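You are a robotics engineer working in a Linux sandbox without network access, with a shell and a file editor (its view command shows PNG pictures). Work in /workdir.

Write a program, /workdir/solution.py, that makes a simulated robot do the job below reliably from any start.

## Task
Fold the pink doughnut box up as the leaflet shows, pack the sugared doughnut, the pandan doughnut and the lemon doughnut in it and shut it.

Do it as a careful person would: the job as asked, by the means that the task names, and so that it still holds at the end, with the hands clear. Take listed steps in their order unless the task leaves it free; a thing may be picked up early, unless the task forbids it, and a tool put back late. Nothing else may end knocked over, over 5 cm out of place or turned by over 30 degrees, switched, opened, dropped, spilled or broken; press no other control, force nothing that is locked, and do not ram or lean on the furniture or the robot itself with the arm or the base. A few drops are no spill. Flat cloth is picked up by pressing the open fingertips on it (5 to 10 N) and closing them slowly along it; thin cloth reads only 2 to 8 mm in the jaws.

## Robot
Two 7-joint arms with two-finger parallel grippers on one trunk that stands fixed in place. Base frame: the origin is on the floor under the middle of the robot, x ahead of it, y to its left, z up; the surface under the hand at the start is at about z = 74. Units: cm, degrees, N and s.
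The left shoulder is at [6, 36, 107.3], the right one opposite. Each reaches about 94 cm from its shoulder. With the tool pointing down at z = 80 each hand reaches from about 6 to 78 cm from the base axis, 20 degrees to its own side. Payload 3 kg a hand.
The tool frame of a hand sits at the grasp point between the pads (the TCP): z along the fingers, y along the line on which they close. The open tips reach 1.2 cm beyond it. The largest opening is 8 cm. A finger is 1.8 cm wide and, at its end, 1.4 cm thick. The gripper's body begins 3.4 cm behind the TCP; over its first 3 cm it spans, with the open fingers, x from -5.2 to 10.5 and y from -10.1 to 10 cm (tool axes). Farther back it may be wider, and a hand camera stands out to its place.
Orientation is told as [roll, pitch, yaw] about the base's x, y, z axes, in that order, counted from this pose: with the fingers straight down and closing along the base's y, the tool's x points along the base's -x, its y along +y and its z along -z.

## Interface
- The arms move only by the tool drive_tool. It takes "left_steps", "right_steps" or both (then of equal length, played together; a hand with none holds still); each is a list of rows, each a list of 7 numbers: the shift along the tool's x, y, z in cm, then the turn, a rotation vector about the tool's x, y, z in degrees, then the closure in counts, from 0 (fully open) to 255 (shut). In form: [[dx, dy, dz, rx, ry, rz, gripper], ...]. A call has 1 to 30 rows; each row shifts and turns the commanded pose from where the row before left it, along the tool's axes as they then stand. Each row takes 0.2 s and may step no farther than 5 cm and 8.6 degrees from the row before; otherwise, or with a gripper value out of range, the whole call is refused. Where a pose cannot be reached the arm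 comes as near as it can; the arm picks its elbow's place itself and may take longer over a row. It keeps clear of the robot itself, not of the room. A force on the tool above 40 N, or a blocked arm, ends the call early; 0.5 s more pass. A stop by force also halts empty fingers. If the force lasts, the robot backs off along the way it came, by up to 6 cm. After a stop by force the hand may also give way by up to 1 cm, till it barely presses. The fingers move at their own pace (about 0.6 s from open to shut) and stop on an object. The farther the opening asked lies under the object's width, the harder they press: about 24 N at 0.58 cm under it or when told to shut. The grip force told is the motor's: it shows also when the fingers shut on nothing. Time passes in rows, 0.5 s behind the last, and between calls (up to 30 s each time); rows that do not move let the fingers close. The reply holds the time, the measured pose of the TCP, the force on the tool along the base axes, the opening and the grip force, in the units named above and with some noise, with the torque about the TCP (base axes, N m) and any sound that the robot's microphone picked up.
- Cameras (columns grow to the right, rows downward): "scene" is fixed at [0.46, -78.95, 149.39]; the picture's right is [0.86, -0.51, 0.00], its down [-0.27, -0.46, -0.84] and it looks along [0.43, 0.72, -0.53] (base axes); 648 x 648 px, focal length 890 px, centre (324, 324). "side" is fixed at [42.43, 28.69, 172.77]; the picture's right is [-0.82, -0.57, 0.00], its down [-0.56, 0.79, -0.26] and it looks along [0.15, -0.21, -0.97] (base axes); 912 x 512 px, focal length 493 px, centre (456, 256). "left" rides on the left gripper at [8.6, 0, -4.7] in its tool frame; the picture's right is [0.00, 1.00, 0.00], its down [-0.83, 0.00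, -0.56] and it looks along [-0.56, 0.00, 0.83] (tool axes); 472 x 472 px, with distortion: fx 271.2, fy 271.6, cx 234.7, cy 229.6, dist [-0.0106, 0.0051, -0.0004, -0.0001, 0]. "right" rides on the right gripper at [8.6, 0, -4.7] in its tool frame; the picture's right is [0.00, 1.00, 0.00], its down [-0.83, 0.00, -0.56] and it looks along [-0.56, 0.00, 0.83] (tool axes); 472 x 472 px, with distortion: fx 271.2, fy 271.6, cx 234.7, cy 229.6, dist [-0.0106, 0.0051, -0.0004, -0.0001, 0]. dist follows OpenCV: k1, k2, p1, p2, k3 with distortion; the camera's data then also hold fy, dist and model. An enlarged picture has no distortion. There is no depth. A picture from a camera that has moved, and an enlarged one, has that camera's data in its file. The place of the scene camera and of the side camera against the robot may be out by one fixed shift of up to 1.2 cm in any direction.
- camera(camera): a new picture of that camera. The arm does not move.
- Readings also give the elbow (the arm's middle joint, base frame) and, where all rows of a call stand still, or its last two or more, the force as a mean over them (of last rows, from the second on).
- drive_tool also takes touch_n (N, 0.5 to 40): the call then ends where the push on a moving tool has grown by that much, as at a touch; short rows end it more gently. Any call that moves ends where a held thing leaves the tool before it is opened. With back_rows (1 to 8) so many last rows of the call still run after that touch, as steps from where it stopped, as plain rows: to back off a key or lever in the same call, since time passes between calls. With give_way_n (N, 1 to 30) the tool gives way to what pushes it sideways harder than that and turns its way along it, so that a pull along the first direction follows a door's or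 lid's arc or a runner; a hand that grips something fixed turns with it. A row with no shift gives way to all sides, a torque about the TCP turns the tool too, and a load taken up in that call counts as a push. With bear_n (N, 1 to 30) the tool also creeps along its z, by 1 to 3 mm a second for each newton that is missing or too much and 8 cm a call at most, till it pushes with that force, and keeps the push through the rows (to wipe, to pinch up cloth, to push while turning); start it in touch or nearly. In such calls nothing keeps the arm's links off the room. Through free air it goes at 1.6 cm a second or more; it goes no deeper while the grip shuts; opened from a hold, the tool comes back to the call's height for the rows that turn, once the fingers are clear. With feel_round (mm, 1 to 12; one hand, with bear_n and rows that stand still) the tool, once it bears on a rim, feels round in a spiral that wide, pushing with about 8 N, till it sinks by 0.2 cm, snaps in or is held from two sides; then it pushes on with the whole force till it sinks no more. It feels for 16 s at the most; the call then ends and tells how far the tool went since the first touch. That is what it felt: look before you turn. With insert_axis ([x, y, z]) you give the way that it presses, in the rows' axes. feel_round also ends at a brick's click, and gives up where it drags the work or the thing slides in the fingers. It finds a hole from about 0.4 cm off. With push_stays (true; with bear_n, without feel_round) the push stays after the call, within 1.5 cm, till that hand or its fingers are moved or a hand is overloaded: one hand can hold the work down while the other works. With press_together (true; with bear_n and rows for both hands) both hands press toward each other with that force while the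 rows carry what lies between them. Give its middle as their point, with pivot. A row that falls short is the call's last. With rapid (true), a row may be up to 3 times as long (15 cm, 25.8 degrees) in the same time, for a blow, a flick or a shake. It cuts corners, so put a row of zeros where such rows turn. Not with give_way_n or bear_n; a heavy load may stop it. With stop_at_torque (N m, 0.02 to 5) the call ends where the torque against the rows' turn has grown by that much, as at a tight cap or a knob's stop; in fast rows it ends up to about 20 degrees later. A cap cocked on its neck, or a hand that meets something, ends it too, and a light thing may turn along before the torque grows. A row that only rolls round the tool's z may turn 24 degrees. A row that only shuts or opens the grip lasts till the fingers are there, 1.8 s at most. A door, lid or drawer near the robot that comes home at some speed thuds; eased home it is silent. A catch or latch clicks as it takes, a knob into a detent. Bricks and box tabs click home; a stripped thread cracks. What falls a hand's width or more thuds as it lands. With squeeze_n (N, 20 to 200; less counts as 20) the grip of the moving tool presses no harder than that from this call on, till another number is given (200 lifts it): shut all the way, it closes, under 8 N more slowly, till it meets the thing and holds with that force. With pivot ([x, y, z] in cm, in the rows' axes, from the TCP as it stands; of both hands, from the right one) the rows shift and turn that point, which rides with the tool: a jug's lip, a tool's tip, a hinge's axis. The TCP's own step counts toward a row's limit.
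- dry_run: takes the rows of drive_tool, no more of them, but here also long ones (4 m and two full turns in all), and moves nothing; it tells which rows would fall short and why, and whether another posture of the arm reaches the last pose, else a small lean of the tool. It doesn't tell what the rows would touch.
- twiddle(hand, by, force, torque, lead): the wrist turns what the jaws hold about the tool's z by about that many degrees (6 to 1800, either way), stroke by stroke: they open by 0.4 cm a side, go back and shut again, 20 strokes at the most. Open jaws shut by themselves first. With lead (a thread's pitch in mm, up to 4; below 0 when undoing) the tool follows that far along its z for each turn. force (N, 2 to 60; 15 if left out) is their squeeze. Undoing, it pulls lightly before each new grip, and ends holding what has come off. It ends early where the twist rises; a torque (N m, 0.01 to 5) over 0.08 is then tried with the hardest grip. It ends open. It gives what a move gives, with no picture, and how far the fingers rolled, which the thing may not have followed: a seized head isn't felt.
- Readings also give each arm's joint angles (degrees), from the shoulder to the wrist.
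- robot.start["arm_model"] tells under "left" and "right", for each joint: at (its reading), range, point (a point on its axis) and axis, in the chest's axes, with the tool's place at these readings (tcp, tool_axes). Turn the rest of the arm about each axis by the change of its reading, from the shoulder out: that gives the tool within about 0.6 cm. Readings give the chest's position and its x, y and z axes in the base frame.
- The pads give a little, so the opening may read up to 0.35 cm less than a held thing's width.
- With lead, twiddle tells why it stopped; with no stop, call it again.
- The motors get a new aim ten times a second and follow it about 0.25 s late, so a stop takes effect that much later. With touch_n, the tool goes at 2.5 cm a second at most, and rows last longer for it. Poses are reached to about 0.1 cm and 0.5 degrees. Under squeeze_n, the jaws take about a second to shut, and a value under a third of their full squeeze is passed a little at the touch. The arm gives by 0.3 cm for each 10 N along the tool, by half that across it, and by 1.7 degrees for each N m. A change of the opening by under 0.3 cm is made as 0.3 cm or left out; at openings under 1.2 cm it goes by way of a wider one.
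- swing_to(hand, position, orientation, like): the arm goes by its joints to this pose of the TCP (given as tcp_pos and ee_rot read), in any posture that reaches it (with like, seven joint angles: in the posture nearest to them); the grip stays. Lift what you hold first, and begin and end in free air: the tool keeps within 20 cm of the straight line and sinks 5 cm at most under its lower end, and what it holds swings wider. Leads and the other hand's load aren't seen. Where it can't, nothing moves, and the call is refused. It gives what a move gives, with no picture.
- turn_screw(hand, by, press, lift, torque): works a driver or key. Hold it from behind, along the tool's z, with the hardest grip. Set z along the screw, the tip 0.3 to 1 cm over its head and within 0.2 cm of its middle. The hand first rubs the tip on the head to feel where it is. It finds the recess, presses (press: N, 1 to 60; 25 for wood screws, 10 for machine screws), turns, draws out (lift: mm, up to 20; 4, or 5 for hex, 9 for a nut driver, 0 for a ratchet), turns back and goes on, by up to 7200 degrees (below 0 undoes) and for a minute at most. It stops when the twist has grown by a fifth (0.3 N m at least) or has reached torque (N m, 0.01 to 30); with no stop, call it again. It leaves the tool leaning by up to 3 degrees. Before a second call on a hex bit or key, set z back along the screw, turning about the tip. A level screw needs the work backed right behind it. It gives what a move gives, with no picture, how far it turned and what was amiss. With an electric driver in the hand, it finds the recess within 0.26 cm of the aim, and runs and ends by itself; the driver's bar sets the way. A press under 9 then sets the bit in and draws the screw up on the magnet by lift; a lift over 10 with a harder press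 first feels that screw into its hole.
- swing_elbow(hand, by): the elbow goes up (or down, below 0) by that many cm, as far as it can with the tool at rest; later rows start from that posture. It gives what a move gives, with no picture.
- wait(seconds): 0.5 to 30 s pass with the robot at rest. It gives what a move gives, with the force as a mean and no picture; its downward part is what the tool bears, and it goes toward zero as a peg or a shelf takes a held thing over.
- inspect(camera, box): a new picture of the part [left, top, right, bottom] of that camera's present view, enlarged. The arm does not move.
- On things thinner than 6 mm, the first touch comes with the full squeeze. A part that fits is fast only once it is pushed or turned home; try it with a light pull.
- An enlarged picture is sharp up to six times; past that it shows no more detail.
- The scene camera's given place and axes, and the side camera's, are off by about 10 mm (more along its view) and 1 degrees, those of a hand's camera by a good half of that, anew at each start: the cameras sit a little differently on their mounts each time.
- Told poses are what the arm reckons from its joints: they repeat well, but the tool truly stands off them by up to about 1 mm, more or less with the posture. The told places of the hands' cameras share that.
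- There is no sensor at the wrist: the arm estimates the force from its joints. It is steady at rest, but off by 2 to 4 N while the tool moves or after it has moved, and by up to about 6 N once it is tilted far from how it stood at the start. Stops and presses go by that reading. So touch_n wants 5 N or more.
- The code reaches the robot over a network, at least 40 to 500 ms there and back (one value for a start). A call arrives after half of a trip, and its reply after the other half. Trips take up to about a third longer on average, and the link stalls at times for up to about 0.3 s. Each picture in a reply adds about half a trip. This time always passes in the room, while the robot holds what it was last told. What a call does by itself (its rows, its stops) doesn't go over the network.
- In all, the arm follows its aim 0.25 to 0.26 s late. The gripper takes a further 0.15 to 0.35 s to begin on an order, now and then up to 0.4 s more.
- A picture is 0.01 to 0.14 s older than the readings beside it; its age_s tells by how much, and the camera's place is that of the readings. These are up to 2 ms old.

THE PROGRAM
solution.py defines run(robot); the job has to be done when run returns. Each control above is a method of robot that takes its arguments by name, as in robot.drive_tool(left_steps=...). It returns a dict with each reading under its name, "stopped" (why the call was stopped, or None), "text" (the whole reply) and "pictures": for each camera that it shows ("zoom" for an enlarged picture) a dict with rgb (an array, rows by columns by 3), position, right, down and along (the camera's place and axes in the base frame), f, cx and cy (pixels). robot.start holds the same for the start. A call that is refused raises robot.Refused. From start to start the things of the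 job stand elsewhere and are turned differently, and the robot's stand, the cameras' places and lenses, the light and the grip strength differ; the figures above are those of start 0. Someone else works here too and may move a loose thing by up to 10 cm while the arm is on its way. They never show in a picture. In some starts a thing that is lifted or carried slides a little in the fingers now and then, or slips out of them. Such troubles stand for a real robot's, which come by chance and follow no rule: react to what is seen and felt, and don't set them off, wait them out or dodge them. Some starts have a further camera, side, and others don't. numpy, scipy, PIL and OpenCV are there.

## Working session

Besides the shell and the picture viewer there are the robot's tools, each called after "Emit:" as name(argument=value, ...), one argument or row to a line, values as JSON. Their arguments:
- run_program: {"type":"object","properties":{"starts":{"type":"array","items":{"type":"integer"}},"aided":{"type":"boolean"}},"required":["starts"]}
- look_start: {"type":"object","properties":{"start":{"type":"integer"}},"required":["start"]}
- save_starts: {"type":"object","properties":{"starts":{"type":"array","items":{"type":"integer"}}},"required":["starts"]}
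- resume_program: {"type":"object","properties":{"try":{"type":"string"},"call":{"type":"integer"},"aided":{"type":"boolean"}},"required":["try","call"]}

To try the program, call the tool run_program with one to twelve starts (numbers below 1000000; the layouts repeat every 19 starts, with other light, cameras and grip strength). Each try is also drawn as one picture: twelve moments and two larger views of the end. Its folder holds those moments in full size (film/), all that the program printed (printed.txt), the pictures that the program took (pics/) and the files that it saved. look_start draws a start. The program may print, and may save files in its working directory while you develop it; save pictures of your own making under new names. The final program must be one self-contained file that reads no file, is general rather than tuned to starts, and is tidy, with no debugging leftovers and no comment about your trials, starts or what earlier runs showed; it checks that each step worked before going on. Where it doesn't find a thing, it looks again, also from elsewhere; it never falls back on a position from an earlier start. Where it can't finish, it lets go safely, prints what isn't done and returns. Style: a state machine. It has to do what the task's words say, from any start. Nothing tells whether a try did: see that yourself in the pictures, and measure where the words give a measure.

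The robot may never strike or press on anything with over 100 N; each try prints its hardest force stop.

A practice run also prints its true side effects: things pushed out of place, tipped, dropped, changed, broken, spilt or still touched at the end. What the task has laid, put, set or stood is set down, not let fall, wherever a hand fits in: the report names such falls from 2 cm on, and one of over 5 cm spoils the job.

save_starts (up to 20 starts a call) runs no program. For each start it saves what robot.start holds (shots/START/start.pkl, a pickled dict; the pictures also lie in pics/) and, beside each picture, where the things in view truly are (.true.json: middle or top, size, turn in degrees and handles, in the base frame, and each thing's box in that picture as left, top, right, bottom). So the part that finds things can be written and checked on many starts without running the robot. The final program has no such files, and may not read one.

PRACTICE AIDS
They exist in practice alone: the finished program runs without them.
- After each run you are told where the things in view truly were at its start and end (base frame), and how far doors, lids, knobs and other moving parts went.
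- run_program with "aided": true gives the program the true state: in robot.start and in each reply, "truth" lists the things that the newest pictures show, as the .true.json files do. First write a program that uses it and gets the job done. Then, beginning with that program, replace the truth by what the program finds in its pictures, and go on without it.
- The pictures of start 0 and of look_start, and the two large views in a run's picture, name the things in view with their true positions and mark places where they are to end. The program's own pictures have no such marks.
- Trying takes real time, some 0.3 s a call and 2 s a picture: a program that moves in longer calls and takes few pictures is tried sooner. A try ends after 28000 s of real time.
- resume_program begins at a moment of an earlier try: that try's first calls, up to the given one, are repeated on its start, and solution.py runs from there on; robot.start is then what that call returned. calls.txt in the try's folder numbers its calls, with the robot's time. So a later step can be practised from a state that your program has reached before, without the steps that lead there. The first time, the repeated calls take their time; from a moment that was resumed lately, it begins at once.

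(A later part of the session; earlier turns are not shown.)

```bash
cd /workdir; cat src/moves.py
```

```text
# ---------------------------------------------------------------- hand movements on the card
TIP, FLANK, FINGER = 1.25, .88, 1.38    # a fingertip: its reach past the TCP, half its width, its thickness


def underside(r, a):
    """The point at radius r on the outer face of a panel that stands at angle a, in its hinge's frame."""
    return [r * cos(a) + HALF * sin(a), 0, HALF + r * sin(a) - HALF * cos(a)]


def pusher(hinge, reach, a, lean, overlap):
    """Shut fingers behind a panel of that reach: its edge lies on their flank, later their tip on its face."""
    if a < 90 - lean:
        return hinge.pose(underside(reach, a), 0, lean, at=(-FLANK, 0, TIP - overlap), width=0)
    return hinge.pose(underside(reach - overlap, a), 0, lean, at=(-FLANK, 0, TIP), width=0)


def presser(box, x, y, bearing, height=0.):
    """Open fingers with the lower edges of their tips at that height over the flat card."""
    return box.pose([x, y, 2 * HALF + height], bearing, 25, at=(FLANK, 0, TIP), width=8)


class Lift:
    """Walks the shut fingertips down the cut edge of a flat panel, corner by corner, till it lies on their flank."""
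    STEP = .55
    YAW, ROLL = np.degrees(np.arcsin([.2 / FINGER, STEP / 2 / FINGER]))

    def __init__(self, hinge, reach, leaned=1.8):
        self.hinge, self.reach, self.leaned, self.push = hinge, reach, leaned, 0.

    def corner(self, k, x, z, yaw, roll, lean=0, up=0):
        return self.hinge.pose([x, k * FINGER, z], yaw, np.hypot(roll, lean), np.degrees(np.arctan2(-roll, lean)),
                               at=(-FLANK, -k * FINGER, TIP - up), width=0)

    def ready(self):
        return self.corner(1, self.reach + 1.2, 2.5, self.YAW, 0)

    def feel_edge(self, H, hand):
        """Finds the table, then slides along just over it till the card's edge pushes back."""
        def skim(x, z):
            H.go(hand, self.corner(1, x, z, self.YAW, 0), step=.15)
            return H.pose(hand).p[2] - H.aim[hand].p[2], H.force(hand) @ self.hinge.R[:, 0]
        H.go(hand, self.corner(1, self.reach + 1.2, .4, self.YAW, 0), step=.4)
        table = np.clip(skim(self.reach + 1.2, -.25)[0] - .25, -.15, .15)
        skim(self.reach + 1.2, table + .1)
        lag, idle = skim(self.reach + .7, table + .04)
        for self.push in np.arange(-.3, 1.3, .15):
            if skim(self.reach - self.push, table + .04 - np.clip(lag, -.1, .1))[1] > idle + 5:
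                break
        return idle

    def walk(self, H, hand):
        idle = self.feel_edge(H, hand)
        near, top = self.reach - self.push, self.STEP + .2
        self.push += .15
        H.go(hand, self.corner(1, near - .05, top, self.YAW, self.ROLL), self.corner(1, near - .1, top, 0, self.ROLL),
             self.corner(-1, near - .15, .2, -self.YAW, self.ROLL), step=.2, turn=3)
        self.push -= np.clip((H.force(hand) @ self.hinge.R[:, 0] - idle - 6) / 30, 0, .2)

    def at(self, height, ease=0., overlap=STEP):
        x = np.sqrt(self.reach ** 2 - height ** 2) - self.push + ease
        k = ramp(height, .7, 1, 1.4, 0)
        return self.corner(-1, x, height + .2, -self.YAW * k, self.ROLL * k,
                           ramp(height, .6, 0, self.leaned, 27), overlap)


HEIGHTS = (.8, 1, 1.2, 1.4, 1.6, 1.8, 2.2, 2.8, 3.4, 4, 5, 6, 7, 8.5, 10)


def lift_front(H, hand, hinge):
    """Raises the flat front wall and lets it down to where it rests."""
    lift = Lift(hinge, 6.5)
    H.go(hand, raised(lift.ready(), 3), lift.ready())
    lift.walk(H, hand)
    H.go(hand, *[lift.at(6.5 * sin(a), ramp(a, 25, 0, 45, .5), ramp(a, 25, .55, 60, 1.3))
                    for a in (6, 7.5, *range(9, 20, 2), 22, 25, 28, 31, *range(35, 61, 5))])
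    H.go(hand, *[pusher(hinge, 6.5, a, 27, 1) for a in (50, 40, 30, 20)], pusher(hinge, 9, 20, 27, 1), step=1)


def crease_front(H, hand, hinge, first):
    """Bends the front wall far over and holds it there, so that it springs back to upright."""
    def way(a):
        return pusher(hinge, 6.5, a, ramp(a, 70, 27, 120, 15), 1.3)
    beyond = pusher(hinge, 9, first, 27, 1.3)
    H.go(hand, raised(beyond, 3), beyond)
    H.go(hand, *map(way, [*range(first, 140, 5), *range(141, 154, 3)]), step=1)
    H.wait(60)
    H.go(hand, *map(way, range(145, 59, -10)), step=1.5)
    H.go(hand, H.shifted(hand, 5 * UP))


def fold_back(H, box, angle):
    """Raises back wall, lid and tuck flap as one sheet, and creases the back wall's hinge."""
    reach = 23.35

    def hinge(a):
        return box.child(ramp(a, 66, 4.5, 100, -1), 5.65, 90)

    def rising(a, overlap=None):
        return pusher(hinge(a), reach - ramp(a, 30, .6, 70, .2), a, 27, overlap or ramp(a, 35, .55, 55, 1.2))

    def way(a):
        radius = ramp(a, 100, 21, 110, 17, 120, 12, 128, 8, 134, 5.5)
        return pusher(hinge(a), reach, a, ramp(a, 120, 27, 140, 18), reach - radius)
    first = int(np.clip(angle - 10, 5, 65))
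    if angle < 8:
        lift, first = Lift(hinge(0), reach), 30
        H.go('left', raised(lift.ready(), 20), raised(lift.ready(), 8), lift.ready())
        lift.walk(H, 'left')
        H.go('left', *map(lift.at, HEIGHTS))
    else:
        beyond = pusher(hinge(first), reach + 2.5, first, 27, .5)
        H.go('left', raised(beyond, 24 - reach * sin(first)), beyond, rising(first))
    # A finger that slid inward under load would buckle the lid's hinge, so it goes in while the sheet eases back.
    H.go('left', *map(rising, [*range(first, 70, 5), 70, 64, 58, 52]), rising(52, 3), step=1.5)
    H.go('left', *[rising(a, ramp(a, 52, 3, 95, 2.1)) for a in range(55, 96, 5)], step=2)
    H.go('left', *map(way, [*range(100, 121, 4), *range(122, 151, 2)]), step=1.5)
    H.wait(60)
    H.go('left', *map(way, [*range(146, 99, -4), 90, 80, 70]), step=2.5)
    H.go('left', raised(way(70), 12))


def front_grip(E, firm, y=-5.7, z=0., width=0):
    """On the front wall: in its middle to tow the box, or near the other end to hold it firmly."""
    x, height, lean = (-5.5, 4.7, 20) if firm else (0, 4.2, -12 * E.k)
    return E.pose([x, y, height + z], 180, lean, width=width)


def pinch_front(H, E, firm):
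    """The hand of the other end takes the front wall; for a firm hold it then presses it down."""
    z = .35 * firm
    H.go(E.other, front_grip(E, firm, -7.5, 5, 7), front_grip(E, firm, -7.2, z, 7), front_grip(E, firm, z=z, width=5),
         front_grip(E, firm, z=z), step=1.5)
    H.go(E.other, front_grip(E, firm, z=z), front_grip(E, firm), step=.2)
    if not .1 < H.width(E.other) < .7:
        raise Trouble('the front wall is not in the jaws')


def side_grip(E, y=-3.1, z=0., width=0):
    return E.pose([-10.5, y, 5.2 + z], -90, 30, width=width)


def pinch_side(H, E):
    """The hand of the other end takes the finished side wall there and presses it down."""
    H.go(E.other, side_grip(E, z=1.8, width=4.5), side_grip(E, z=.3, width=4.5), side_grip(E, z=.3), step=1.5)
    H.go(E.other, side_grip(E, z=.3), side_grip(E), step=.2)
    if not .5 < H.width(E.other) < 1.3:
        raise Trouble('the side wall is not in the jaws')


def rim_press(E, height=0.):
    return E.pose([-10.95, 0, 6.77 + height], 180, 38, at=(.7 - FLANK, 0, TIP), width=8)


def fold_front_ear(H, E):
    """The back of one open finger sweeps the ear far in and holds it there."""
    def way(e):
        touch = np.array([10.5, -5.65]) + 3.4 * np.array([cos(e), sin(e)]) + HALF * np.array([sin(e), -cos(e)])
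        return E.pose([*touch, 3.7], -90, at=(-FLANK * np.clip(cos(e) * 3, -1, 1), ramp(e, 0, 4.7, 20, 6.2), 0), width=8)
    H.go(E.hand, E.pose([26, -8, 22], -90, width=8), raised(way(-35), 5))
    H.go(E.hand, way(-35), step=2)
    H.go(E.hand, *map(way, range(-20, 151, 10)), step=1)
    H.wait(20)
    H.go(E.hand, *map(way, range(140, 49, -10)), step=1.5)
    H.go(E.hand, E.pose([26, -5, 12], -90, width=8))


def level(E, x, y, z, width=0):
    """A hand that lies almost level and points in from the end, under the lid's wing."""
    return E.pose([x, y, z], 180, 69, 0, width=width)


def lay_hand(H, E, y, width):
    H.go(E.hand, E.pose([26, 0, 16], -90, width=width), E.pose([26, 4, 12], -135, 35, 0), level(E, 21, y, 6, width))


def stand_hand(H, E):
    H.go(E.hand, E.pose([26, 0, 12], -135, 35, 0), E.pose([28, 0, 16], -90))


def fold_back_ear(H, E):
    """The rear finger draws the ear forward. The open jaws keep the hand's camera in front of the lid's wing."""
    def way(e):
        r, w = 4.4 / cos(e) if e < 10 else ramp(e, 10, 4.4, 60, 3.9, 120, 2.8), ramp(e, 35, 6, 85, 2.2, 100, 0)
        touch = np.array([10.5, 5.65]) + r * np.array([cos(e), -sin(e)]) + HALF * np.array([sin(e), cos(e)])
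        return E.pose([*touch, 4.1], 180, 69, 0, at=(FLANK, w / 2 + ramp(e, 70, 0, 110, FINGER), TIP), width=w)
    lay_hand(H, E, 6.5, 6)
    H.go(E.hand, way(-40), step=1.5)
    H.go(E.hand, *map(way, [*range(-30, 91, 10), *range(95, 156, 5)]), step=1)
    H.wait(20)
    H.go(E.hand, *map(way, range(145, 104, -10)), level(E, 13, 1.5, 3.9), level(E, 21, 1, 6), step=1.5)
    stand_hand(H, E)


def lift_flap(H, E):
    """Raises the flat side flap and lets it down to where it rests."""
    reach, hinge = 13.58, E.box.child(E.k * 10.82, 0, E.bearing(0))
    lift = Lift(hinge, reach, 4.5)
    H.go(E.hand, raised(lift.ready(), 12), lift.ready())
    lift.walk(H, E.hand)
    H.go(E.hand, *map(lift.at, HEIGHTS[:-3]))
    H.go(E.hand, *[pusher(hinge, reach - ramp(a, 30, .6, 70, .2), a, 27, ramp(a, 35, .55, 55, 1.2))
                   for a in range(30, 71, 5)], step=1.5)
    H.wait(15)
    H.go(E.hand, *[pusher(hinge, reach, a, 27, 1.5) for a in range(60, 29, -10)], step=1.5)
    H.go(E.hand, E.pose([27, 0, 8], 0, 20), E.pose([30, 0, 12], -90, width=8))


def astride(E, x, z, lean=0, at=(0, 0, 0), width=8):
    """Jaws across the side wall, tipped toward the front so that the hand stays off the lid."""
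    return turned(E.pose([x, -.8, z], -90, lean, 0, at, width), E.box.R[:, 0], 8, E.box.world([0, -.8, z]))


def rolling(E, a, width=8):
    """The inner finger on the inner wall, which points to the angle a from the top of the upright outer wall."""
    x, _, z = underside(ramp(a, 110, 4.6, 180, 4, 210, 3.4), a)
    return astride(E, 10.35 + x, ramp(a, 180, 7, 230, 6.55) + z, ramp(a, 130, 20, 200, 0),
                   (0, width / 2 + ramp(a, 150, FINGER, 190, 0), TIP), width)


def cradle(E, outer, off=0., width=4.1):
    """The jaws round the rolled flap, whose outer wall stands at that angle."""
    pose = turned(rolling(E, 200, width), E.box.R[:, 1], E.k * (90 - outer), E.box.world([E.k * 10.82, 0, 0]))
    return pose._replace(p=pose.p - off * pose.R[:, 2])


def stand_flap(H, E):
    """One open finger stands the straight flap up and begins to roll its inner wall."""
    def rising(a):
        x, _, z = underside(13.4, a)
        return astride(E, 10.82 + x, z, ramp(a, 30, 0, 60, 20), (0, 4 + FINGER, TIP - 1.6))
    H.go(E.hand, E.pose([30, 0, 24], -45), E.pose([30, 0, 12], -90))
    H.go(E.hand, astride(E, 25.5, 6.6, 0, (0, 4 + FINGER, TIP - 1.6)), rising(29), step=2)
    H.go(E.hand, *map(rising, range(35, 86, 5)), *[rolling(E, a) for a in range(110, 151, 10)], step=1)


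def roll_flap(H, E):
    H.go(E.hand, *[rolling(E, a) for a in range(160, 201, 10)], step=1)
    H.go(E.hand, *[rolling(E, 200, w) for w in (7.5, 7, 6.5, 6, 5.5, 5, 4.5, 4.1)], step=1)


def stand_rolled_flap(H, E, outer):
    """Takes up a flap that has been rolled before and has sprung back to that angle."""
    outer = np.clip(outer, 48, 90)
    H.go(E.hand, E.pose([28, 0, 24], -90), cradle(E, outer, 7, 6.5))
    H.go(E.hand, cradle(E, outer, 0, 6.5), *[cradle(E, a) for a in np.linspace(outer, 90, 9)], step=1)
    work_wall(H, E, CLAMP[:1])


def unroll_flap(H, E):
    H.go(E.hand, *[cradle(E, a, (90 - a) / 25) for a in range(90, 49, -10)], cradle(E, 50, 8, 6), step=1)


# Stages of the jaws astride the double wall: (x, z, opening).
CLAMP = ((9.05, 4, 3.8), (9.6, 3.8, 2.6), (10.1, 3.9, 1.5), (10.4, 4, 0))
EASE = ((10, 4, 2.6), (9.05, 4, 3.8))


def work_wall(H, E, stages):
    for x, z, width in stages:
        H.go(E.hand, astride(E, x, z, width=width), step=.4)
        H.wait(.5)


def push_home(H, E):
    """The palm presses the clamped wall down, first with the jaws snug and then eased, till its tabs click."""
    heard = H.heard
    work_wall(H, E, ((10.4, 4, .9),))
    idle = H.force(E.hand)[2]
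    work_wall(H, E, ((10.4, 3.1, .9), (10.4, 3.1, 1.6)))
    for _ in range(3):
        missing = 31 - (H.force(E.hand)[2] - idle)
        if H.heard > heard or missing < 3:
            break
        H.go(E.hand, H.shifted(E.hand, -UP * min(missing / 25, .5)), step=.15)
        H.wait(1)


def leave_wall(H, E):
    H.go(E.hand, H.shifted(E.hand, 0, 3), astride(E, 10.4, 12, width=3), E.pose([24, -3, 16], -90))


def tip_lid(H, E, lid):
    """Bends the upright lid back a little, so that its wing is out of the rising flap's way."""
    def way(a, x=0, z=0):
        return E.pose(np.array([8 + x, 5.4, 6.63 + z]) + 14.5 * along(a), 0, 40, 0, (0, -FINGER, TIP), 0)
    H.go(E.hand, way(lid + 12, 9, 6), way(lid + 12, 3, 1), way(lid + 12))
    H.go(E.hand, *map(way, np.linspace(lid + 6, -28, 8)), step=1.5)
    H.wait(3)
    H.go(E.hand, way(8), way(8, 9, 6), step=2)


def prop_back(H, E, back, lid):
    """The other hand draws the lid's wing forward. That brings the sagging back wall upright and its ear down."""
    def way(x, y, z, lean=45):
        return E.pose([-x, y, z], 180, lean, width=8)
    wing = 6 + 6.5 * cos(back) + 7.7 * cos(back + lid)
    H.go(E.other, way(14, -8, 20, 35), way(19, wing, 20.5), way(12.6, wing, 14.2))
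    H.go(E.other, way(12.6, 1.3 - 7.7 * sin(lid), 14.2), step=.7)
    H.wait(4)


def leave_back(H, E):
    H.go(E.other, E.pose([-12.6, 4, 14.2], 180, 45), E.pose([-19, 4, 20.5], 180, 45), E.pose([-17, -9, 20], 180, 35),
         front_grip(E, True, -9.5, 10, 7))


def fold_wing(H, E, lid):
    """The jaws come in level, bend the wing far in and squeeze it toward the lid."""
    def way(e):
        y = 5.9 + ramp(e, 0, max(0, -6.6 * sin(lid)), 110, 0)
        r = ramp(e, 60, 4.3, 120, 3.4)
        w = min(6.5, r * sin(e) + .3 + ramp(e, 110, 2.8, 156, 0)) if e > 90 else ramp(e, 30, 2, 70, 6.5)
        touch = [9.7 + r * cos(e) + HALF * sin(e), y - r * sin(e) + HALF * cos(e), 13.2]
        return E.pose(touch, 180, 80, 0, at=(FLANK, -w / 2 - ramp(e, 70, FINGER, 110, 0), TIP), width=w)
    H.go(E.hand, E.pose([28, 0, 18], -90, width=2), E.pose([26, 5, 17], -135, 40, 0), E.pose([21, 11.5, 13.4], 180, 80, 0))
    H.go(E.hand, way(-30), step=1.5)
    H.go(E.hand, *map(way, [*range(-20, 131, 10), 138, 146, 156]), step=1)
    H.wait(20)
    H.go(E.hand, *map(way, (140, 120, 100, 80)), step=1.5)
    H.go(E.hand, E.pose([21, 4, 13.4], 180, 80, 0), E.pose([26, 0, 17], -135, 40, 0), E.pose([28, 0, 18], -90))


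def along(a):
    """The direction, in the box's frame, of a lid or tuck flap that has turned by a from upright."""
    return np.array([0, -sin(a), cos(a)])


def fold_tuck(H, E, lid, tuck):
    """Pinches the tuck flap and turns it far over while the lid bends back, which leaves the box wide open."""
    def way(angles, r=4.7, width=0):
        p = np.array([4, 5.85, 6.63]) + 10.95 * along(angles[0]) + r * along(sum(angles))
        return E.pose(p, 0, sum(angles), -90, width=width)
    first, bent = np.array([lid, tuck]), np.array([-73, 127])
    H.go(E.hand, way(first, 13, 7))
    H.go(E.hand, way(first, 4.7, 7), way(first), step=1.5)
    H.wait(.5)
    if not .1 < H.width(E.hand) < .7:
        raise Trouble('the tuck flap is not in the jaws')
    H.go(E.hand, *map(way, np.linspace(first, bent, 21)), step=1, turn=5)
    H.wait(20)
    H.go(E.hand, *map(way, np.linspace(bent, .6 * bent, 8)), step=1)
    H.go(E.hand, way(.6 * bent, 4.7, 5))
    H.go(E.hand, way(.6 * bent, 12, 5), E.pose([20, -2, 32], -45))


def shut_lid(H, E, lid, tuck):
    """One finger brings the lid over while the other bends the tuck flap in behind the front wall;
    then the first presses the lid home."""
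    lid, last, width, hinge = min(lid, 56), 68, 5., np.array([-3, 5.55, 6.63])

    def straddle(a, off=0):
        t = ramp(a, min(lid, -10), tuck, 0, 95, 30, 114, 56, 114, last, 104)
        touch = hinge + 10.95 * along(a) + 3 * along(a + t) + (HALF + off) * along(a + t - 90)
        depth = HALF - (touch - hinge) @ along(a - 90)
        lean = max(-5, a - np.degrees(np.arccos(min(1, depth / width))))
        at = (0, width / 2 + ramp(a + t - lean, 75, FINGER, 105, 0), TIP)
        return E.pose(touch, 0, lean, -90, at, width), lean

    pose, leaned = straddle(last)
    radius = np.hypot(*(E.box.local(pose.p + pose.R @ [0, -E.k * width / 2, TIP]) - hinge)[1:])

    def press(a):
        touch = hinge + (radius + ramp(a, last, 0, 90, 1)) * along(a) + HALF * along(a - 90)
        return E.pose(touch, 0, ramp(a, last, leaned, 78, 2, 88, -5), -90, (0, -width / 2, TIP), width)
    H.go(E.hand, raised(straddle(lid, 2)[0], 8), straddle(lid, 1.5)[0])
    angles = [*np.arange(lid, 30, 4), *range(32, 46, 3), *range(48, last + 1, 2)]
    H.go(E.hand, *[straddle(a)[0] for a in angles if a >= lid], step=.7)
    H.go(E.hand, *map(press, (70, 72, 74, 76, 78, 82, 86, 88, 90, 92)), step=.5)
    H.wait(30)
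    H.go(E.hand, raised(press(92), 1.5), step=.3)
    H.go(E.hand, raised(press(92), 14))


# ---------------------------------------------------------------- hand movements on the doughnuts
def holds_doughnut(H):
    """A light grip's force reads unevenly, so it is read up to three times."""
    for _ in range(3):
        if H.reply['right_grip_force'] > .55:
            return True
        H.wait(.5)
    return False


def grip_doughnut(H, pose):
    """Narrows the jaws, a millimetre more at each go, till they just bear on the soft doughnut."""
    for width in (5.25, 5.15, 5.05, 4.95, 4.85):
        H.go('right', pose._replace(width=5.75))
        H.go('right', *[pose._replace(width=width)] * 3)
        H.wait(.5)
        if H.reply['right_grip_force'] > .8:
            return
    raise Trouble('there is no doughnut in the jaws')
```

```bash
cd /workdir; cat src/core.py; cat src/dev.py
```

```text
import re
import numpy as np
import cv2
from collections import Counter, namedtuple
from contextlib import suppress
from scipy.optimize import least_squares
from scipy.spatial.transform import Rotation

# ---------------------------------------------------------------- geometry
UP = np.array([0., 0., 1.])
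DOWNWARD = np.diag([-1., 1., -1.])
SIDE = {'left': -1, 'right': 1}
OTHER = {'left': 'right', 'right': 'left'}
Pose = namedtuple('Pose', 'p R width', defaults=[None])


class Trouble(Exception):
    """A step did not work."""


def sin(a):
    return np.sin(np.radians(a))


def cos(a):
    return np.cos(np.radians(a))


def unit(v):
    v = np.asarray(v, float)
    return v / np.linalg.norm(v)


def about(axis, angle):
    return Rotation.from_rotvec(unit(axis) * np.radians(angle)).as_matrix()


def wrap(a):
    return (a + 180) % 360 - 180


def ramp(a, *knots):
    """Interpolates between knots given as a0, value0, a1, value1, ..."""
    return float(np.interp(a, knots[0::2], knots[1::2]))


def raised(pose, by):
    return pose._replace(p=pose.p + UP * by)


def turned(pose, axis, angle, centre):
    Q = about(axis, angle)
    return Pose(centre + Q @ (pose.p - centre), Q @ pose.R, pose.width)


class Frame:
    """A level frame that stands on the table."""

    def __init__(self, origin, yaw):
        self.o, self.yaw, self.R = np.array(origin, float), float(yaw), about(UP, yaw)

    def world(self, p):
        return self.o + np.asarray(p, float) @ self.R.T

    def local(self, p):
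        return (np.asarray(p, float) - self.o) @ self.R

    def child(self, x, y, yaw=0):
        return Frame(self.world([x, y, 0]), self.yaw + yaw)

    def pose(self, p, camera, lean=0, toward=None, at=(0, 0, 0), width=None):
        """The tool pose that has its point `at` on p. Upright, the hand has its camera on the
        bearing `camera`; from there it leans by `lean` to the bearing `toward`."""
        toward = camera if toward is None else toward
        R = self.R @ about([-sin(toward), cos(toward), 0], lean) @ about(UP, camera - 180) @ DOWNWARD
        return Pose(self.world(p) - R @ np.asarray(at, float), R, width)


class End:
    """The box's frame as the hand that works at one end has it: x points out of that end, y to the lid."""

    def __init__(self, box, hand):
        self.box, self.hand, self.other, self.k = box, hand, OTHER[hand], SIDE[hand]

    def bearing(self, b):
        return b if self.k > 0 else 180 - b

    def pose(self, p, camera, lean=0, toward=None, at=(0, 0, 0), width=None):
        toward = camera if toward is None else toward
        return self.box.pose([self.k * p[0], p[1], p[2]], self.bearing(camera), lean, self.bearing(toward),
                             (at[0], self.k * at[1], at[2]), width)


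# ---------------------------------------------------------------- motion
SHOULDER = {'left': (6, 36), 'right': (6, -36)}


class Hands:
    """Drives both tools through poses in the base frame and keeps track of their aims."""

    def __init__(self, robot):
        self.robot, self.reply, self.heard = robot, robot.start, 0
        self.closure = {h: self.counts(self.width(h)) for h in SIDE}
        self.aim = {h: self.pose(h) for h in SIDE}

    @staticmethod
    def counts(width):
        return int(round(255 * (1 - np.clip(width, 0, 8) / 8)))

    def pose(self, hand):
        R = Rotation.from_euler('xyz', self.reply[hand + '_ee_rot'], degrees=True).as_matrix()
        return Pose(np.array(self.reply[hand + '_tcp_pos'], float), R @ DOWNWARD)

    def force(self, hand):
        return np.array(self.reply[hand + '_wrist_force'], float)

    def width(self, hand):
        return float(self.reply[hand + '_grip_width'])

    def cut(self, ways, step, turn):
        """Cuts the ways into poses one row apart, in step with each other."""
        legs = max(len(w) for w in ways.values())
        ways = {h: [self.aim[h]] + list(w) + [w[-1]] * (legs - len(w)) for h, w in ways.items()}
        poses = {h: [] for h in ways}
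        for i in range(legs):
            shift = {h: w[i + 1].p - w[i].p for h, w in ways.items()}
            spin = {h: Rotation.from_matrix(w[i].R.T @ w[i + 1].R).as_rotvec() for h, w in ways.items()}
            n = max(max(np.linalg.norm(shift[h]) / step, np.degrees(np.linalg.norm(spin[h])) / turn) for h in ways)
            n = max(1, int(np.ceil(n - 1e-6)))
            for h, w in ways.items():
                poses[h] += [Pose(w[i].p + shift[h] * k / n, w[i].R @ Rotation.from_rotvec(spin[h] * k / n).as_matrix(),
                                  w[i + 1].width) for k in range(1, n + 1)]
        return poses

    def rows(self, hand, poses):
        rows, last, closure = [], self.aim[hand], self.closure[hand]
        for pose in poses:
            closure = closure if pose.width is None else self.counts(pose.width)
            spin = Rotation.from_matrix(last.R.T @ pose.R).as_rotvec(degrees=True)
            rows.append([*map(float, last.R.T @ (pose.p - last.p)), *map(float, spin), closure])
            last = pose
        return rows

    def move(self, ways, step=4.5, turn=8.):
        """Follows the ways. If card springs out of the jaws or jolts the hand, which ends a call,
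        the rest is driven anew."""
        poses, jolts = self.cut(ways, step, turn), 0
        while any(poses.values()):
            rows = {h: self.rows(h, p[:30]) for h, p in poses.items()}
            self.note(self.robot.drive_tool(**{h + '_steps': r for h, r in rows.items()}))
            stopped, short = self.reply['stopped'], 'short' in self.reply['text']
            done = int(re.search(r'row (\d+)', stopped).group(1)) if stopped and 'row ' in stopped else 30
            for h, r in rows.items():
                self.closure[h], self.aim[h] = r[:done][-1][6], poses[h][:done][-1]._replace(width=None)
            poses = {h: p[done:] for h, p in poses.items()}
            if stopped or short:
                meant, self.aim = self.aim, {h: self.pose(h) for h in SIDE}
                jolts += self.jolted(meant)
                if short or jolts > 3 or not ('held thing' in stopped or self.jolted(meant)):
                    raise Trouble(stopped or 'a pose is out of reach')
                poses = self.cut({h: [meant[h]] + poses.get(h, []) for h in SIDE}, step, turn)

    def note(self, reply):
        self.reply = reply
        self.heard += reply['text'].count('click')

    def jolted(self, meant):
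        """Tells a brief jolt, after which both hands are still about where they should be, from an obstacle."""
        force = re.search(r'limit at (\d+) N', self.reply['stopped'] or '')
        return bool(force) and int(force.group(1)) < 44 and all(
            np.linalg.norm(self.pose(h).p - meant[h].p) < 1.6 for h in SIDE)

    def settle(self, hand):
        """In free air: swings a strayed elbow back to the outer side and takes the aim from the readings."""
        joints, (x, y) = np.array(self.reply[hand + '_joint angles']), self.pose(hand).p[:2] - SHOULDER[hand]
        strayed = joints[0] - (np.degrees(np.arctan2(SIDE[hand] * y, x)) - 12)
        if not -30 < strayed < 16:
            with suppress(self.robot.Refused):
                self.note(self.robot.swing_to(hand=hand, position=list(self.reply[hand + '_tcp_pos']),
                                              orientation=list(self.reply[hand + '_ee_rot']),
                                              like=list(joints + strayed * np.array([-1, 0, 1, 0, 0, 0, 0]))))
        self.aim[hand] = self.pose(hand)

    def go(self, hand, *poses, **options):
        self.move({hand: poses}, **options)

    def shifted(self, hand, by, width=None):
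        return Pose(self.aim[hand].p + np.asarray(by, float), self.aim[hand].R, width)

    def wait(self, seconds):
        for start in np.arange(0, seconds, 30):
            self.note(self.robot.wait(seconds=float(min(30, seconds - start))))

    def press(self, hand, pose, force):
        """Comes down on the pose from just above it and bears on with about that force."""
        self.go(hand, raised(pose, .8))
        idle = self.force(hand)[2]
        self.go(hand, raised(pose, -force / 45), step=.3)
        for _ in range(3):
            missing = force - (self.force(hand)[2] - idle)
            if abs(missing) > 3:
                self.go(hand, self.shifted(hand, -UP * np.clip(missing / 40, -.3, .3)), step=.15)


# ---------------------------------------------------------------- development only
import sys, pickle, time
np.set_printoptions(precision=2, suppress=True, linewidth=200)
LOG = open('log.txt', 'w')
_print = print
def log(*a): _print(*a, file=LOG, flush=True)
def print(*a): _print(*a); log('PRINT', *a)
def panel_name(n):
    return n.replace('pink doughnut box ', '').replace('lid wing', 'wing').replace('wall top', 'top').replace(' wall', '').replace(' flap', '')
def short(n): return n.replace('right ', 'R').replace('left ', 'L').replace(' ear', 'E')
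ATTEMPTS = 3
class Late(Exception): pass
KNOWN = {}; SHOTS = []; JOB = []
def true_box(z=74.):
    t = KNOWN['pink doughnut box']
    return Frame([t['centre'][0], t['centre'][1], z], t['yaw'])
def true_angles(): return {panel_name(n): t['now'] for n, t in KNOWN.items() if 'now' in t}
class Spy:
    def __init__(s, r):
        s.r = r; s.start = r.start; s.Refused = r.Refused; s.n = 0; s.last = {}; s.note(r.start); s.t0 = time.time()
    def note(s, rep):
        for t in rep.get('truth', []): KNOWN[t['name']] = dict(t, call=s.n)
    def __getattr__(s, k):
        f = getattr(s.r, k)
        def g(*a, **kw):
            rep = f(*a, **kw); s.n += 1; s.note(rep)
            if rep.get('clock', 0) > 1900: raise Late
            names, fr = [], sys._getframe(1)
            while fr and fr.f_code.co_name != 'run':
                if fr.f_code.co_name not in ('go', 'move', 'wait', 'views', 'carry', '<listcomp>'): names.append(fr.f_code.co_name)
                fr = fr.f_back
            tag = '/'.join(names[::-1][:3])
            if k == 'camera':
                SHOTS.append(dict(n=s.n, tag=tag, hand=kw['camera'], known={a: dict(b) for a, b in KNOWN.items()}, pose=tuple(JOB[0].H.pose(kw['camera']))[:2] if kw['camera'] in SIDE else None,
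                                  cam={a: b for a, b in rep['pictures'][kw['camera']].items() if a != 'rgb'}))
                pickle.dump(SHOTS, open('shots.pkl', 'wb'))
            if k in ('drive_tool', 'wait', 'swing_to'): s.state(rep, tag + '*' * (k == 'swing_to'), [h for h in SIDE if h + '_steps' in kw or kw.get('hand') == h])
            odd = [l for l in rep['text'].split('\n') if k != 'dry_run' and ('short' in l or 'sound' in l or 'heard' in l or 'microphone' in l or l.startswith('stopped'))]
            if odd: log('   !', s.n, ' '.join(odd)[:200])
            return rep
        return g
    def state(s, rep, tag, hands):
        f = lambda v, k: ','.join(f'{x:.{k}f}' for x in v)
        F = JOB[0].box or Frame([0, 0, 0], 0); A = true_angles()
        ch = {n: a for n, a in A.items() if abs(a - s.last.get(n, 0)) >= 2}; s.last.update(ch)
        b = KNOWN.get('pink doughnut box')
        bs = f"box({f(F.local(b['centre']), 1)})y{wrap(b['yaw'] - F.yaw):.0f}" + (f"t{b['tilt']}" if b['tilt'] else '') + ('' if b['call'] == s.n else '?') if b else ''
        hs = ' '.join(f"{h[0].upper()}({f(F.local(rep[h + '_tcp_pos']), 2 if 'lift' in tag or 'feel' in tag else 1)})F({f(np.array(rep[h + '_wrist_force']) @ F.R, 0)})w{rep[h + '_grip_width']:.1f}J({f(rep[h + '_joint angles'], 0)})" for h in hands)
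        log(f"{s.n} {tag} t{rep['clock']:.0f} {hs} {bs}", ' '.join(f'{short(n)}={a:.0f}' for n, a in sorted(ch.items())))
NET = False
_look, _refine, _find = Eyes.look, refine, Eyes.find_doughnut
QS = []
def refine(*a):
    q = _refine(*a); QS.append(round(q, 2)); return q
def look(s, *unknown):
    QS.clear(); before = s.state(), set(s.loose), dict(s.errors); failed = None
    try: _look(s, *unknown)
    except Trouble as t: failed = t
    SHOTS[-1].update(before=before, unknown=unknown); pickle.dump(SHOTS, open('shots.pkl', 'wb'))
    if not KNOWN:
        log('   look', s.box.o[:2], round(s.box.yaw, 1), QS, {short(n): round(s.angles[n]) for n in unknown})
    else:
        T, A = true_box(), true_angles(); d = T.local(s.box.o)[:2]; dy = wrap(s.box.yaw - T.yaw)
        off = {n: a for n, a in A.items() if abs(a - s.angles[n]) > 9 and n in s.loose}
        net = NET and (failed or abs(d).max() > .8 or abs(dy) > 3 or any(abs(A.get(n, 0) - s.angles[n]) > 12 for n in unknown))
        log('   look', d, round(dy, 1), QS, *[f'{short(n)}={s.angles[n]:.0f}/{A.get(n, 0):.0f}' for n in {*unknown, *off}], 'NET' if net else '')
        if net: s.box = T; s.angles.update({n: a for n, a in A.items() if n in s.loose}); failed = None
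    if failed: raise failed
def find_doughnut(s, name, hand):
    seen = _find(s, name, hand)
    log('   doughnut', name, seen, s.box.local(s.doughnuts[name]), s.doughnuts[name] - KNOWN[name + ' doughnut']['centre'] if KNOWN else ''); return seen
Eyes.look, Eyes.find_doughnut = look, find_doughnut
def run(robot):
    spy = Spy(robot); job = Job(spy); JOB.append(job)
    with suppress(Late): job.run(*START(job))
    log('real seconds', time.time() - spy.t0, 'cpu', time.process_time())
def START(job): return ()
```

```bash
cd /workdir; for s in 132 134 136 137 144; do echo == $s; grep -n -i -B3 -A1 "short\|reach" runs/078_start$s/log.txt | sed -E 's/J\([^)]*\)//g' | cut -c1-420 | head -14; done
```

```text
== 132
219-232 side_wall/work_wall t603 L(-10.5,-0.8,4.0)F(-1,-2,2)w1.2 box(-0.0,0.2,0.2)y-2 Linner=105 Ltop=70
220-233 side_wall/work_wall t604  box(-0.0,0.2,0.2)y-2 
221-234 side_wall/leave_back t607 R(7.1,-9.4,15.4)F(0,-2,2)w7.0 box(0.0,0.7,0.2)y0 Linner=110 lid=9
222:   ! 234 right hand out of reach, approached as far as the arm can: row 9 (row 9: the arm would meet the other arm; short by 1.8 cm and 2.0 degrees)
223:PRINT side_wall left: a pose is out of reach
224-235 recover/withdraw t608 L(-10.5,-0.7,4.0)F(1,-1,1)w3.5 box(-0.1,0.6,0.1)y0 
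--
329-338 side_wall/push_home/work_wall t790 R(10.4,-0.8,3.7)F(2,-1,1)w1.6 box(-0.1,0.2,0.2)y-1 
330-339 side_wall/push_home/work_wall t791  box(-0.2,0.2,0.2)y-1 
331-340 side_wall/leave_wall t793 R(10.5,-0.8,11.2)F(-1,-1,-0)w3.0 box(-0.2,0.2,0.2)y-1 
332:   ! 340 right hand out of reach, approached as far as the arm can: row 3 (row 3: the arm would meet the other arm; short by 0.8 cm and 0.0 degrees)
333:PRINT side_wall right: a pose is out of reach
334-341 recover/withdraw t794 R(10.5,-0.8,11.2)F(-1,-1,0)w3.0 box(-0.2,0.2,0.2)y-1 
335-342 recover/withdraw t794 R(10.5,-0.8,11.2)F(-1,-1,0)w3.0 box(-0.2,0.2,0.2)y-1 
== 134
357-   ! 366 heard: click, click
358-367 side_wall/push_home/work_wall t836  box(0.1,0.3,0.1)y-0 
359-368 side_wall/leave_wall t838 R(10.5,-0.8,11.6)F(0,1,-2)w3.0 box(0.1,0.3,0.2)y-0 
360:   ! 368 right hand out of reach, approached as far as the arm can: row 3 (row 3: the arm would meet the other arm; short by 0.6 cm and 0.0 degrees)
361:PRINT side_wall right: a pose is out of reach
362-369 recover/withdraw t839 R(10.5,-0.8,11.5)F(-0,2,-2)w3.0 box(0.1,0.2,0.2)y-0 
363-370 recover/withdraw t840 R(10.5,-0.8,11.7)F(-1,1,-1)w3.0 box(0.1,0.2,0.2)y-0 
364:   ! 370 right hand out of reach, approached as far as the arm can: row 1 (row 1: the arm would meet the other arm; short by 1.9 cm and 0.0 degrees)
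365-371 recover/withdraw t842 L(-5.5,-5.3,5.0)F(-2,1,-1)w3.5 box(0.1,0.2,0.1)y-0 
--
375-382 side_wall/hold/pinch_front t858 L(-5.5,-5.6,5.1)F(-1,-3,8)w0.3 box(-0.1,0.0,0.1)y-0 
376-   look [ 0.03 -0.12] 0.7 [0.97] RfrontE=102/90 
377-384 side_wall/stand_rolled_flap t861 R(13.3,-1.6,15.5)F(0,0,-0)w6.5 box(-0.0,0.1,0.2)y-1 
378:   ! 384 right hand out of reach, approached as far as the arm can: row 13 (row 13: the arm would meet the other arm; short by 3.0 cm and 1.0 degrees)
== 136
310-322 side_wall/push_home/work_wall t786 R(10.4,-0.9,3.7)F(2,-2,1)w1.6 box(-0.1,0.4,0.2)y-0 
311-323 side_wall/push_home/work_wall t787  box(-0.1,0.4,0.2)y-0 
312-324 side_wall/leave_wall t789 R(10.3,-0.9,11.6)F(1,-3,2)w3.0 box(-0.1,0.4,0.2)y-0 
313:   ! 324 right hand out of reach, approached as far as the arm can: row 3 (row 3: the arm would meet the other arm; short by 0.4 cm and 0.0 degrees)
314:PRINT side_wall right: a pose is out of reach
315-325 recover/withdraw t790 R(10.3,-0.9,11.6)F(1,-3,2)w3.0 box(-0.1,0.4,0.2)y-0 
316-326 recover/withdraw t791 R(10.3,-0.9,11.6)F(1,-3,2)w3.0 box(-0.1,0.4,0.2)y-0 
317:   ! 326 right hand out of reach, approached as far as the arm can: row 1 (row 1: the arm would meet the other arm; short by 2.0 cm and 0.0 degrees)
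318-327 recover/withdraw t792 L(-5.4,-5.3,4.9)F(1,0,-2)w3.5 box(-0.0,0.4,0.1)y-0 
--
328-338 side_wall/hold/pinch_front t810 L(-5.4,-5.6,5.0)F(1,-2,8)w0.3 box(-0.1,0.1,0.2)y-0 
329-   look [ 0.05 -0.31] 0.6 [0.98] RfrontE=105/90 
330-340 side_wall/stand_rolled_flap t814 R(13.4,-1.7,15.5)F(2,0,2)w6.5 box(-0.0,0.3,0.2)y-1 
331:   ! 340 right hand out of reach, approached as far as the arm can: row 13 (row 13: the arm would meet the other arm; short by 3.0 cm and 1.0 degrees)
== 137
188-201 side_wall/work_wall t611 L(-10.3,-0.8,4.2)F(-1,-3,0)w1.3 box(0.1,-0.0,0.1)y-2 Linner=103 Ltop=71
189-202 side_wall/work_wall t612  box(0.2,-0.0,0.1)y-1 Lwing=-4 Rwing=5
190-203 side_wall/leave_back t615 R(6.5,-9.6,15.0)F(-1,-1,-0)w7.0 box(0.2,0.2,0.2)y0 Linner=109 lid=12
191:   ! 203 right hand out of reach, approached as far as the arm can: row 9 (row 9: the arm would meet the other arm; short by 0.9 cm and 1.0 degrees)
192:PRINT side_wall left: a pose is out of reach
193-204 recover/withdraw t617 L(-10.3,-0.8,4.1)F(-0,-1,-2)w3.5 box(0.3,0.2,0.1)y0 
--
294-304 side_wall/push_home/work_wall t822 R(10.4,-0.8,3.7)F(-0,0,2)w1.6 box(-0.0,0.1,0.2)y0 
295-305 side_wall/push_home/work_wall t823  box(-0.0,0.1,0.2)y0 
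296-306 side_wall/leave_wall t824 R(10.4,-0.8,11.3)F(-1,-0,-0)w3.0 box(-0.0,0.1,0.2)y0 
297:   ! 306 right hand out of reach, approached as far as the arm can: row 3 (row 3: the arm would meet the other arm; short by 0.7 cm and 0.0 degrees)
298:PRINT side_wall right: a pose is out of reach
299-307 recover/withdraw t825 R(10.4,-0.8,11.3)F(-1,-0,-1)w3.0 box(-0.0,0.1,0.2)y0 
300-308 recover/withdraw t826 R(10.4,-0.8,11.3)F(-1,-0,-0)w3.0 box(-0.0,0.1,0.2)y0 
== 144
220-234 side_wall/work_wall t618 L(-10.4,-0.8,4.1)F(-2,1,1)w1.8 box(-0.1,-0.2,0.2)y-3 Linner=85 Ltop=83
221-235 side_wall/work_wall t620  box(0.2,-0.0,0.2)y-1 back=90 Linner=110 Ltop=70 Rwing=2
222-236 side_wall/leave_back t622 R(8.9,-9.4,16.2)F(-1,-0,-1)w7.0 box(0.2,0.1,0.1)y-1 
223:   ! 236 right hand out of reach, approached as far as the arm can: row 9 (row 9: the arm would meet the other arm; short by 3.7 cm and 4.0 degrees)
224:PRINT side_wall left: a pose is out of reach
225-237 recover/withdraw t624 L(-10.4,-0.9,4.2)F(0,2,-0)w3.5 box(0.2,0.1,0.1)y-1 
--
256-268 side_wall/work_wall t674 L(-10.4,-0.8,4.0)F(-2,-0,1)w0.9 box(0.2,0.1,0.2)y-0 
257-269 side_wall/work_wall t676  box(0.2,0.1,0.2)y-0 
258-270 side_wall/leave_back t678 R(7.9,-9.4,15.9)F(-2,-0,-1)w7.0 box(0.2,0.2,0.2)y-0 
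259:   ! 270 right hand out of reach, approached as far as the arm can: row 9 (row 9: the arm would meet the other arm; short by 2.6 cm and 3.0 degrees)
260:PRINT side_wall left: a pose is out of reach
261-271 recover/withdraw t679 L(-10.3,-0.8,4.0)F(-1,2,1)w3.5 box(0.2,0.2,0.1)y-0 
--
```

```bash
cd /workdir; cat /tmp/sc1.py; echo ------; cat /tmp/sc2.py; echo -----; cat /tmp/t5.py; echo ----; cat fake.py
```

```text
import sys,re,glob; sys.path.insert(0,'/workdir')
from fake import *
A={h:Arm(n) for h,n in (('L','left'),('R','right'))}
def pts(h,q):
    p,R,_,P=A[h].fk(np.radians(q))
    return p,R,P
ev=[];ok=[]
for f in sorted(glob.glob('/workdir/runs/0[4-9]*/log.txt')):
    J={}; prev=None
    for l in open(f):
        m=re.findall(r'([LR])\([^)]*\)F\([^)]*\)w[\d.]+J\(([^)]*)\)',l)
        if m:
            if prev and len(J)==2: ok.append(prev)
            for h,q in m: J[h]=np.array(list(map(float,q.split(','))))
            prev=(f.split('/')[-2],l.split()[0],l.split()[1],dict(J)) if len(J)==2 else None
        elif 'would meet the other' in l and prev:
            ev.append(prev); prev=None
import pickle; pickle.dump((ev,ok),open('/tmp/sc.pkl','wb'))
print(len(ev),len(ok))
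np.set_printoptions(precision=1,suppress=True,linewidth=200)
seen=set()
for f,n,tag,J in ev:
    if (tag,f[:3]) in seen: continue
    seen.add((tag,f[:3]))
    print(f,n,tag)
    for h in 'LR':
        p,R,P=pts(h,J[h]); print('  ',h,J[h],'tcp',p,'z',R[:,2],'x',R[:,0],'elbow',P[3],'wrist',P[4],P[5],P[6])
------
import sys,re,glob,pickle; sys.path.insert(0,'/workdir')
from fake import *
np.set_printoptions(precision=1,suppress=True,linewidth=220)
A={h:Arm(n) for h,n in (('L','left'),('R','right'))}
ev,ok=pickle.load(open('/tmp/sc.pkl','rb'))
NAMES=['upper','fore','wrist','flange','bar','finger','cam']
def parts(h,q):
    p,R,_,P=A[h].fk(np.radians(q)); z=R[:,2]
    top=p-z*((p-P[5])@z)
    seg=lambda a,b,n=8: a+np.linspace(0,1,n)[:,None]*(b-a)
    return [seg(P[1],P[3]),seg(P[3],P[4]),seg(P[4],top),seg(top,p-10*z),seg(p-7*z-7*R[:,1],p-7*z+7*R[:,1]),seg(p-3*z,p),seg(p+R@[8.6,0,-6],p+R@[8.6,0,-6.1])]
def D(J):
    a,b=np.array(parts('L',J['L'])),np.array(parts('R',J['R']))
    d=np.linalg.norm(a[:,None,:,None]-b[None,:,None,:],axis=-1).min((2,3)); return np.minimum(d,d.T)
E=np.array([D(e[3]) for e in ev]); O=np.array([D(e[3]) for e in ok[::1]])
pickle.dump((E,O),open('/tmp/sc2.pkl','wb'))
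print(NAMES); print(np.percentile(O,0,axis=0)); print(np.percentile(O,.3,axis=0))
seen=set(); mn=np.percentile(O,.1,axis=0)
for e,d in zip(ev,E):
    if (e[2],e[0][:3]) in seen: continue
    seen.add((e[2],e[0][:3])); x=d-mn; idx=np.dstack(np.unravel_index(np.argsort(np.triu(x+100,0).ravel()+1e4*(np.tril(np.ones((7,7)),-1).ravel())),(7,7)))[0][:4]
    print(e[0],e[1],e[2],' '.join(f'{NAMES[i]}-{NAMES[j]}:{d[i,j]:.1f}({x[i,j]:+.1f})' for i,j in idx))
-----
import sys,time,re,json,glob; sys.path.insert(0,'/workdir')
from fake import *
for f in ('core','aided','eyes','moves','job'): exec(open(f'/workdir/src/{f}.py').read())
import fake
def layout(i):
    T={}
    for f in glob.glob(f'/workdir/shots/{i}/pics/*.true.json'):
        for t in json.load(open(f))['things']: T[t['name']]=t
    return {n: np.array(T[n+' doughnut']['centre']) for n in ('sugared','pandan','lemon')}
FAR=[50,54.5,51,54,51,53,54,54.5,58,53,49.5,53.5,52,52.5,53,53,56.5,53,54]
def free_depth(*a): return EDGES[I]+FAR[I]
class Eyes(Eyes):
    def views(s): return [0,0]
    def find_doughnut(s,n,h): return True
    def find_doughnuts(s): s.doughnuts=layout(I); return True
    def look(s,*f): pass
    def find_blank(s,v): b=BLANKS[I]; s.box=Frame([b[0],b[1],74],b[2]); return True
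class F2(Fake):
    def reply(s):
        r=super().reply()
        for h in SIDE:
            if s.w[h]==0: r[h+"_grip_width"]=.6
        r['text']='click' if s.n % 50 > 46 else ''; s.n += 1; return r
    def drive_tool(s,**kw):
        r=super().drive_tool(**kw); b=s.brief()
        names,fr=[],sys._getframe(1)
        while fr.f_code.co_name!='run':
            if fr.f_code.co_name not in ('go','move'): names.append(fr.f_code.co_name)
            fr=fr.f_back
        b=' '.join(x for x in re.split(' (?=[LR]:)',b) if re.search('SHORT|r7[12]',x))
        if b: OUT.append(('/'.join(names[::-1]),b))
        if names[0]=='tow': OUT.append(('to',str(np.round(s.arms['left'].p[:2]))))
        return r
for I in eval(sys.argv[1]):
    OUT=[]; j=Job(F2()); print=lambda *a:OUT.append(('P',a[0])) if 'shut.' not in a[0] else 0; j.run(); del print
    seen={}
    for n,b in OUT: seen.setdefault(n,[]).append(b)
    print(I,j.box.o[:2],' | '.join(f'{n} {b[0] if n!="to" else b[1::2] if 0 else sorted(set(b))}' for n,b in seen.items()))
----
"""Kinematics-only stand-in for the robot: follows rows by differential IK and notes where it falls short."""
import pickle, numpy as np
from scipy.spatial.transform import Rotation as Rot
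S0 = pickle.load(open('/workdir/shots/5/start.pkl', 'rb'))
def rodr(k, a):
    K = np.array([[0, -k[2], k[1]], [k[2], 0, -k[0]], [-k[1], k[0], 0]])
    return np.eye(3) + np.sin(a) * K + (1 - np.cos(a)) * K @ K
def logR(R):
    v = np.array([R[2, 1] - R[1, 2], R[0, 2] - R[2, 0], R[1, 0] - R[0, 1]]) / 2
    s = np.linalg.norm(v); a = np.arctan2(s, (np.trace(R) - 1) / 2)
    return v if s < 1e-9 else v * a / s
class Arm:
    def __init__(s, hand):
        m = S0['arm_model'][hand]; s.at = np.radians(m['at']); s.ax = np.array(m['axis']); s.ax /= np.linalg.norm(s.ax, axis=1)[:, None]
        s.pt = np.array(m['point']) + [0, 0, 107.29]; s.rng = np.radians(m['range']); s.tcp = np.array(S0[hand + '_tcp_pos'])
        s.R0 = Rot.from_matrix(np.array(m['tool_axes']).T).as_matrix(); s.q = s.at.copy(); s.p, s.R = s.fk(s.q)[:2]
    def fk(s, q):
        R, t, A, P = np.eye(3), np.zeros(3), [], []
        for i in range(7):
            A.append(R @ s.ax[i]); P.append(R @ s.pt[i] + t)
            Q = rodr(s.ax[i], q[i] - s.at[i]); t = R @ (s.pt[i] - Q @ s.pt[i]) + t; R = R @ Q
        p = R @ s.tcp + t; A, P = np.array(A), np.array(P)
        return p, R @ s.R0, np.vstack([np.cross(A, p - P).T / 30, A.T]), P
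    def solve(s, p, R):
        q = s.q.copy(); lo, hi = s.rng.T.copy(); lo[3] = np.radians(27); mid, half = (lo + hi) / 2, (hi - lo) / 2
        for it in range(25):
            pp, RR, J, P = s.fk(q); e = np.r_[(p - pp) / 30, logR(R @ RR.T)]
            if it > 1 and np.abs(e).max() < 1e-3: break
            free = np.ones(7)
            for _ in range(2):
                Jf = J * free; G = Jf.T @ np.linalg.inv(Jf @ Jf.T + 1e-3 * np.eye(6))
                u = (q - mid) / half; pull = -.1 * u ** 7 * (it < 2); pull[2] -= .01 * q[2] * (it < 2)
                dq = G @ e + (np.eye(7) - G @ Jf) @ (pull * free)
                hit = ((q + dq < lo) | (q + dq > hi)) & ((q <= lo + 1e-6) | (q >= hi - 1e-6))
                if not hit.any(): break
                free[hit] = 0
            q = np.clip(q + dq * min(1, .3 / max(1e-9, np.abs(dq).max())), lo, hi)
        s.jump = np.degrees(np.abs(q - s.q).max()); s.q = q; s.P = P
        return np.linalg.norm(e[:3]) * 30, np.degrees(np.linalg.norm(e[3:]))
class Fake:
    Refused = RuntimeError
    def __init__(s):
        s.arms = {h: Arm(h) for h in ('left', 'right')}; s.w = {'left': 8, 'right': 8}; s.n = 0; s.clock = 0; s.reset(); s.start = s.reply(); s.trace = []
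    def reset(s): s.worst = {h: dict(short=0, reach=0, jump=0, margin=999, joint=0) for h in s.arms}
    def reply(s):
        r = dict(stopped=None, text='', clock=s.clock)
        for h, a in s.arms.items():
            r.update({h + '_tcp_pos': a.p, h + '_ee_rot': Rot.from_matrix(a.R @ np.diag([-1., 1, -1])).as_euler('xyz', degrees=True), h + '_wrist_force': np.zeros(3),
                      h + '_grip_width': s.w[h], h + '_grip_force': 2., h + '_joint angles': np.degrees(a.q)})
        return r
    def wait(s, seconds): s.clock += seconds; return s.reply()
    def swing_to(s, hand, position, orientation, like):
        s.swings = getattr(s, "swings", 0) + 1
        a = s.arms[hand]; a.q = np.radians(like)
        for _ in range(4): a.solve(a.p, a.R)
        return s.reply()
    def drive_tool(s, **kw):
        for h, a in s.arms.items():
            for row in kw.get(h + '_steps', []):
                a.p = a.p + a.R @ row[:3]; a.R = a.R @ Rot.from_rotvec(row[3:6], degrees=True).as_matrix(); s.w[h] = 8 * (1 - row[6] / 255)
                d, t = a.solve(a.p, a.R); W = s.worst[h]
                m = np.degrees(np.minimum(a.q - a.rng[:, 0], a.rng[:, 1] - a.q))
                if m.min() < W['margin']: W['margin'], W['joint'] = m.min(), m.argmin() + 1
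                W['short'] = max(W['short'], d, t / 3); W['reach'] = max(W['reach'], np.linalg.norm(a.P[4] - a.P[0])); W['jump'] = max(W['jump'], a.jump)
                s.trace.append((h, a.p, a.R, s.w[h]))
        return s.reply()
    def brief(s):
        out = ' '.join(f"{h[0].upper()}:r{W['reach']:.0f}" + (f" SHORT{W['short']:.1f}" if W['short'] > .15 else '') + (f" j{W['joint']}m{W['margin']:.0f}" if W['margin'] < 8 else '') + (f" jump{W['jump']:.0f}" if W['jump'] > 30 else '') for h, W in s.worst.items() if W['reach'])
        s.reset(); return out
```

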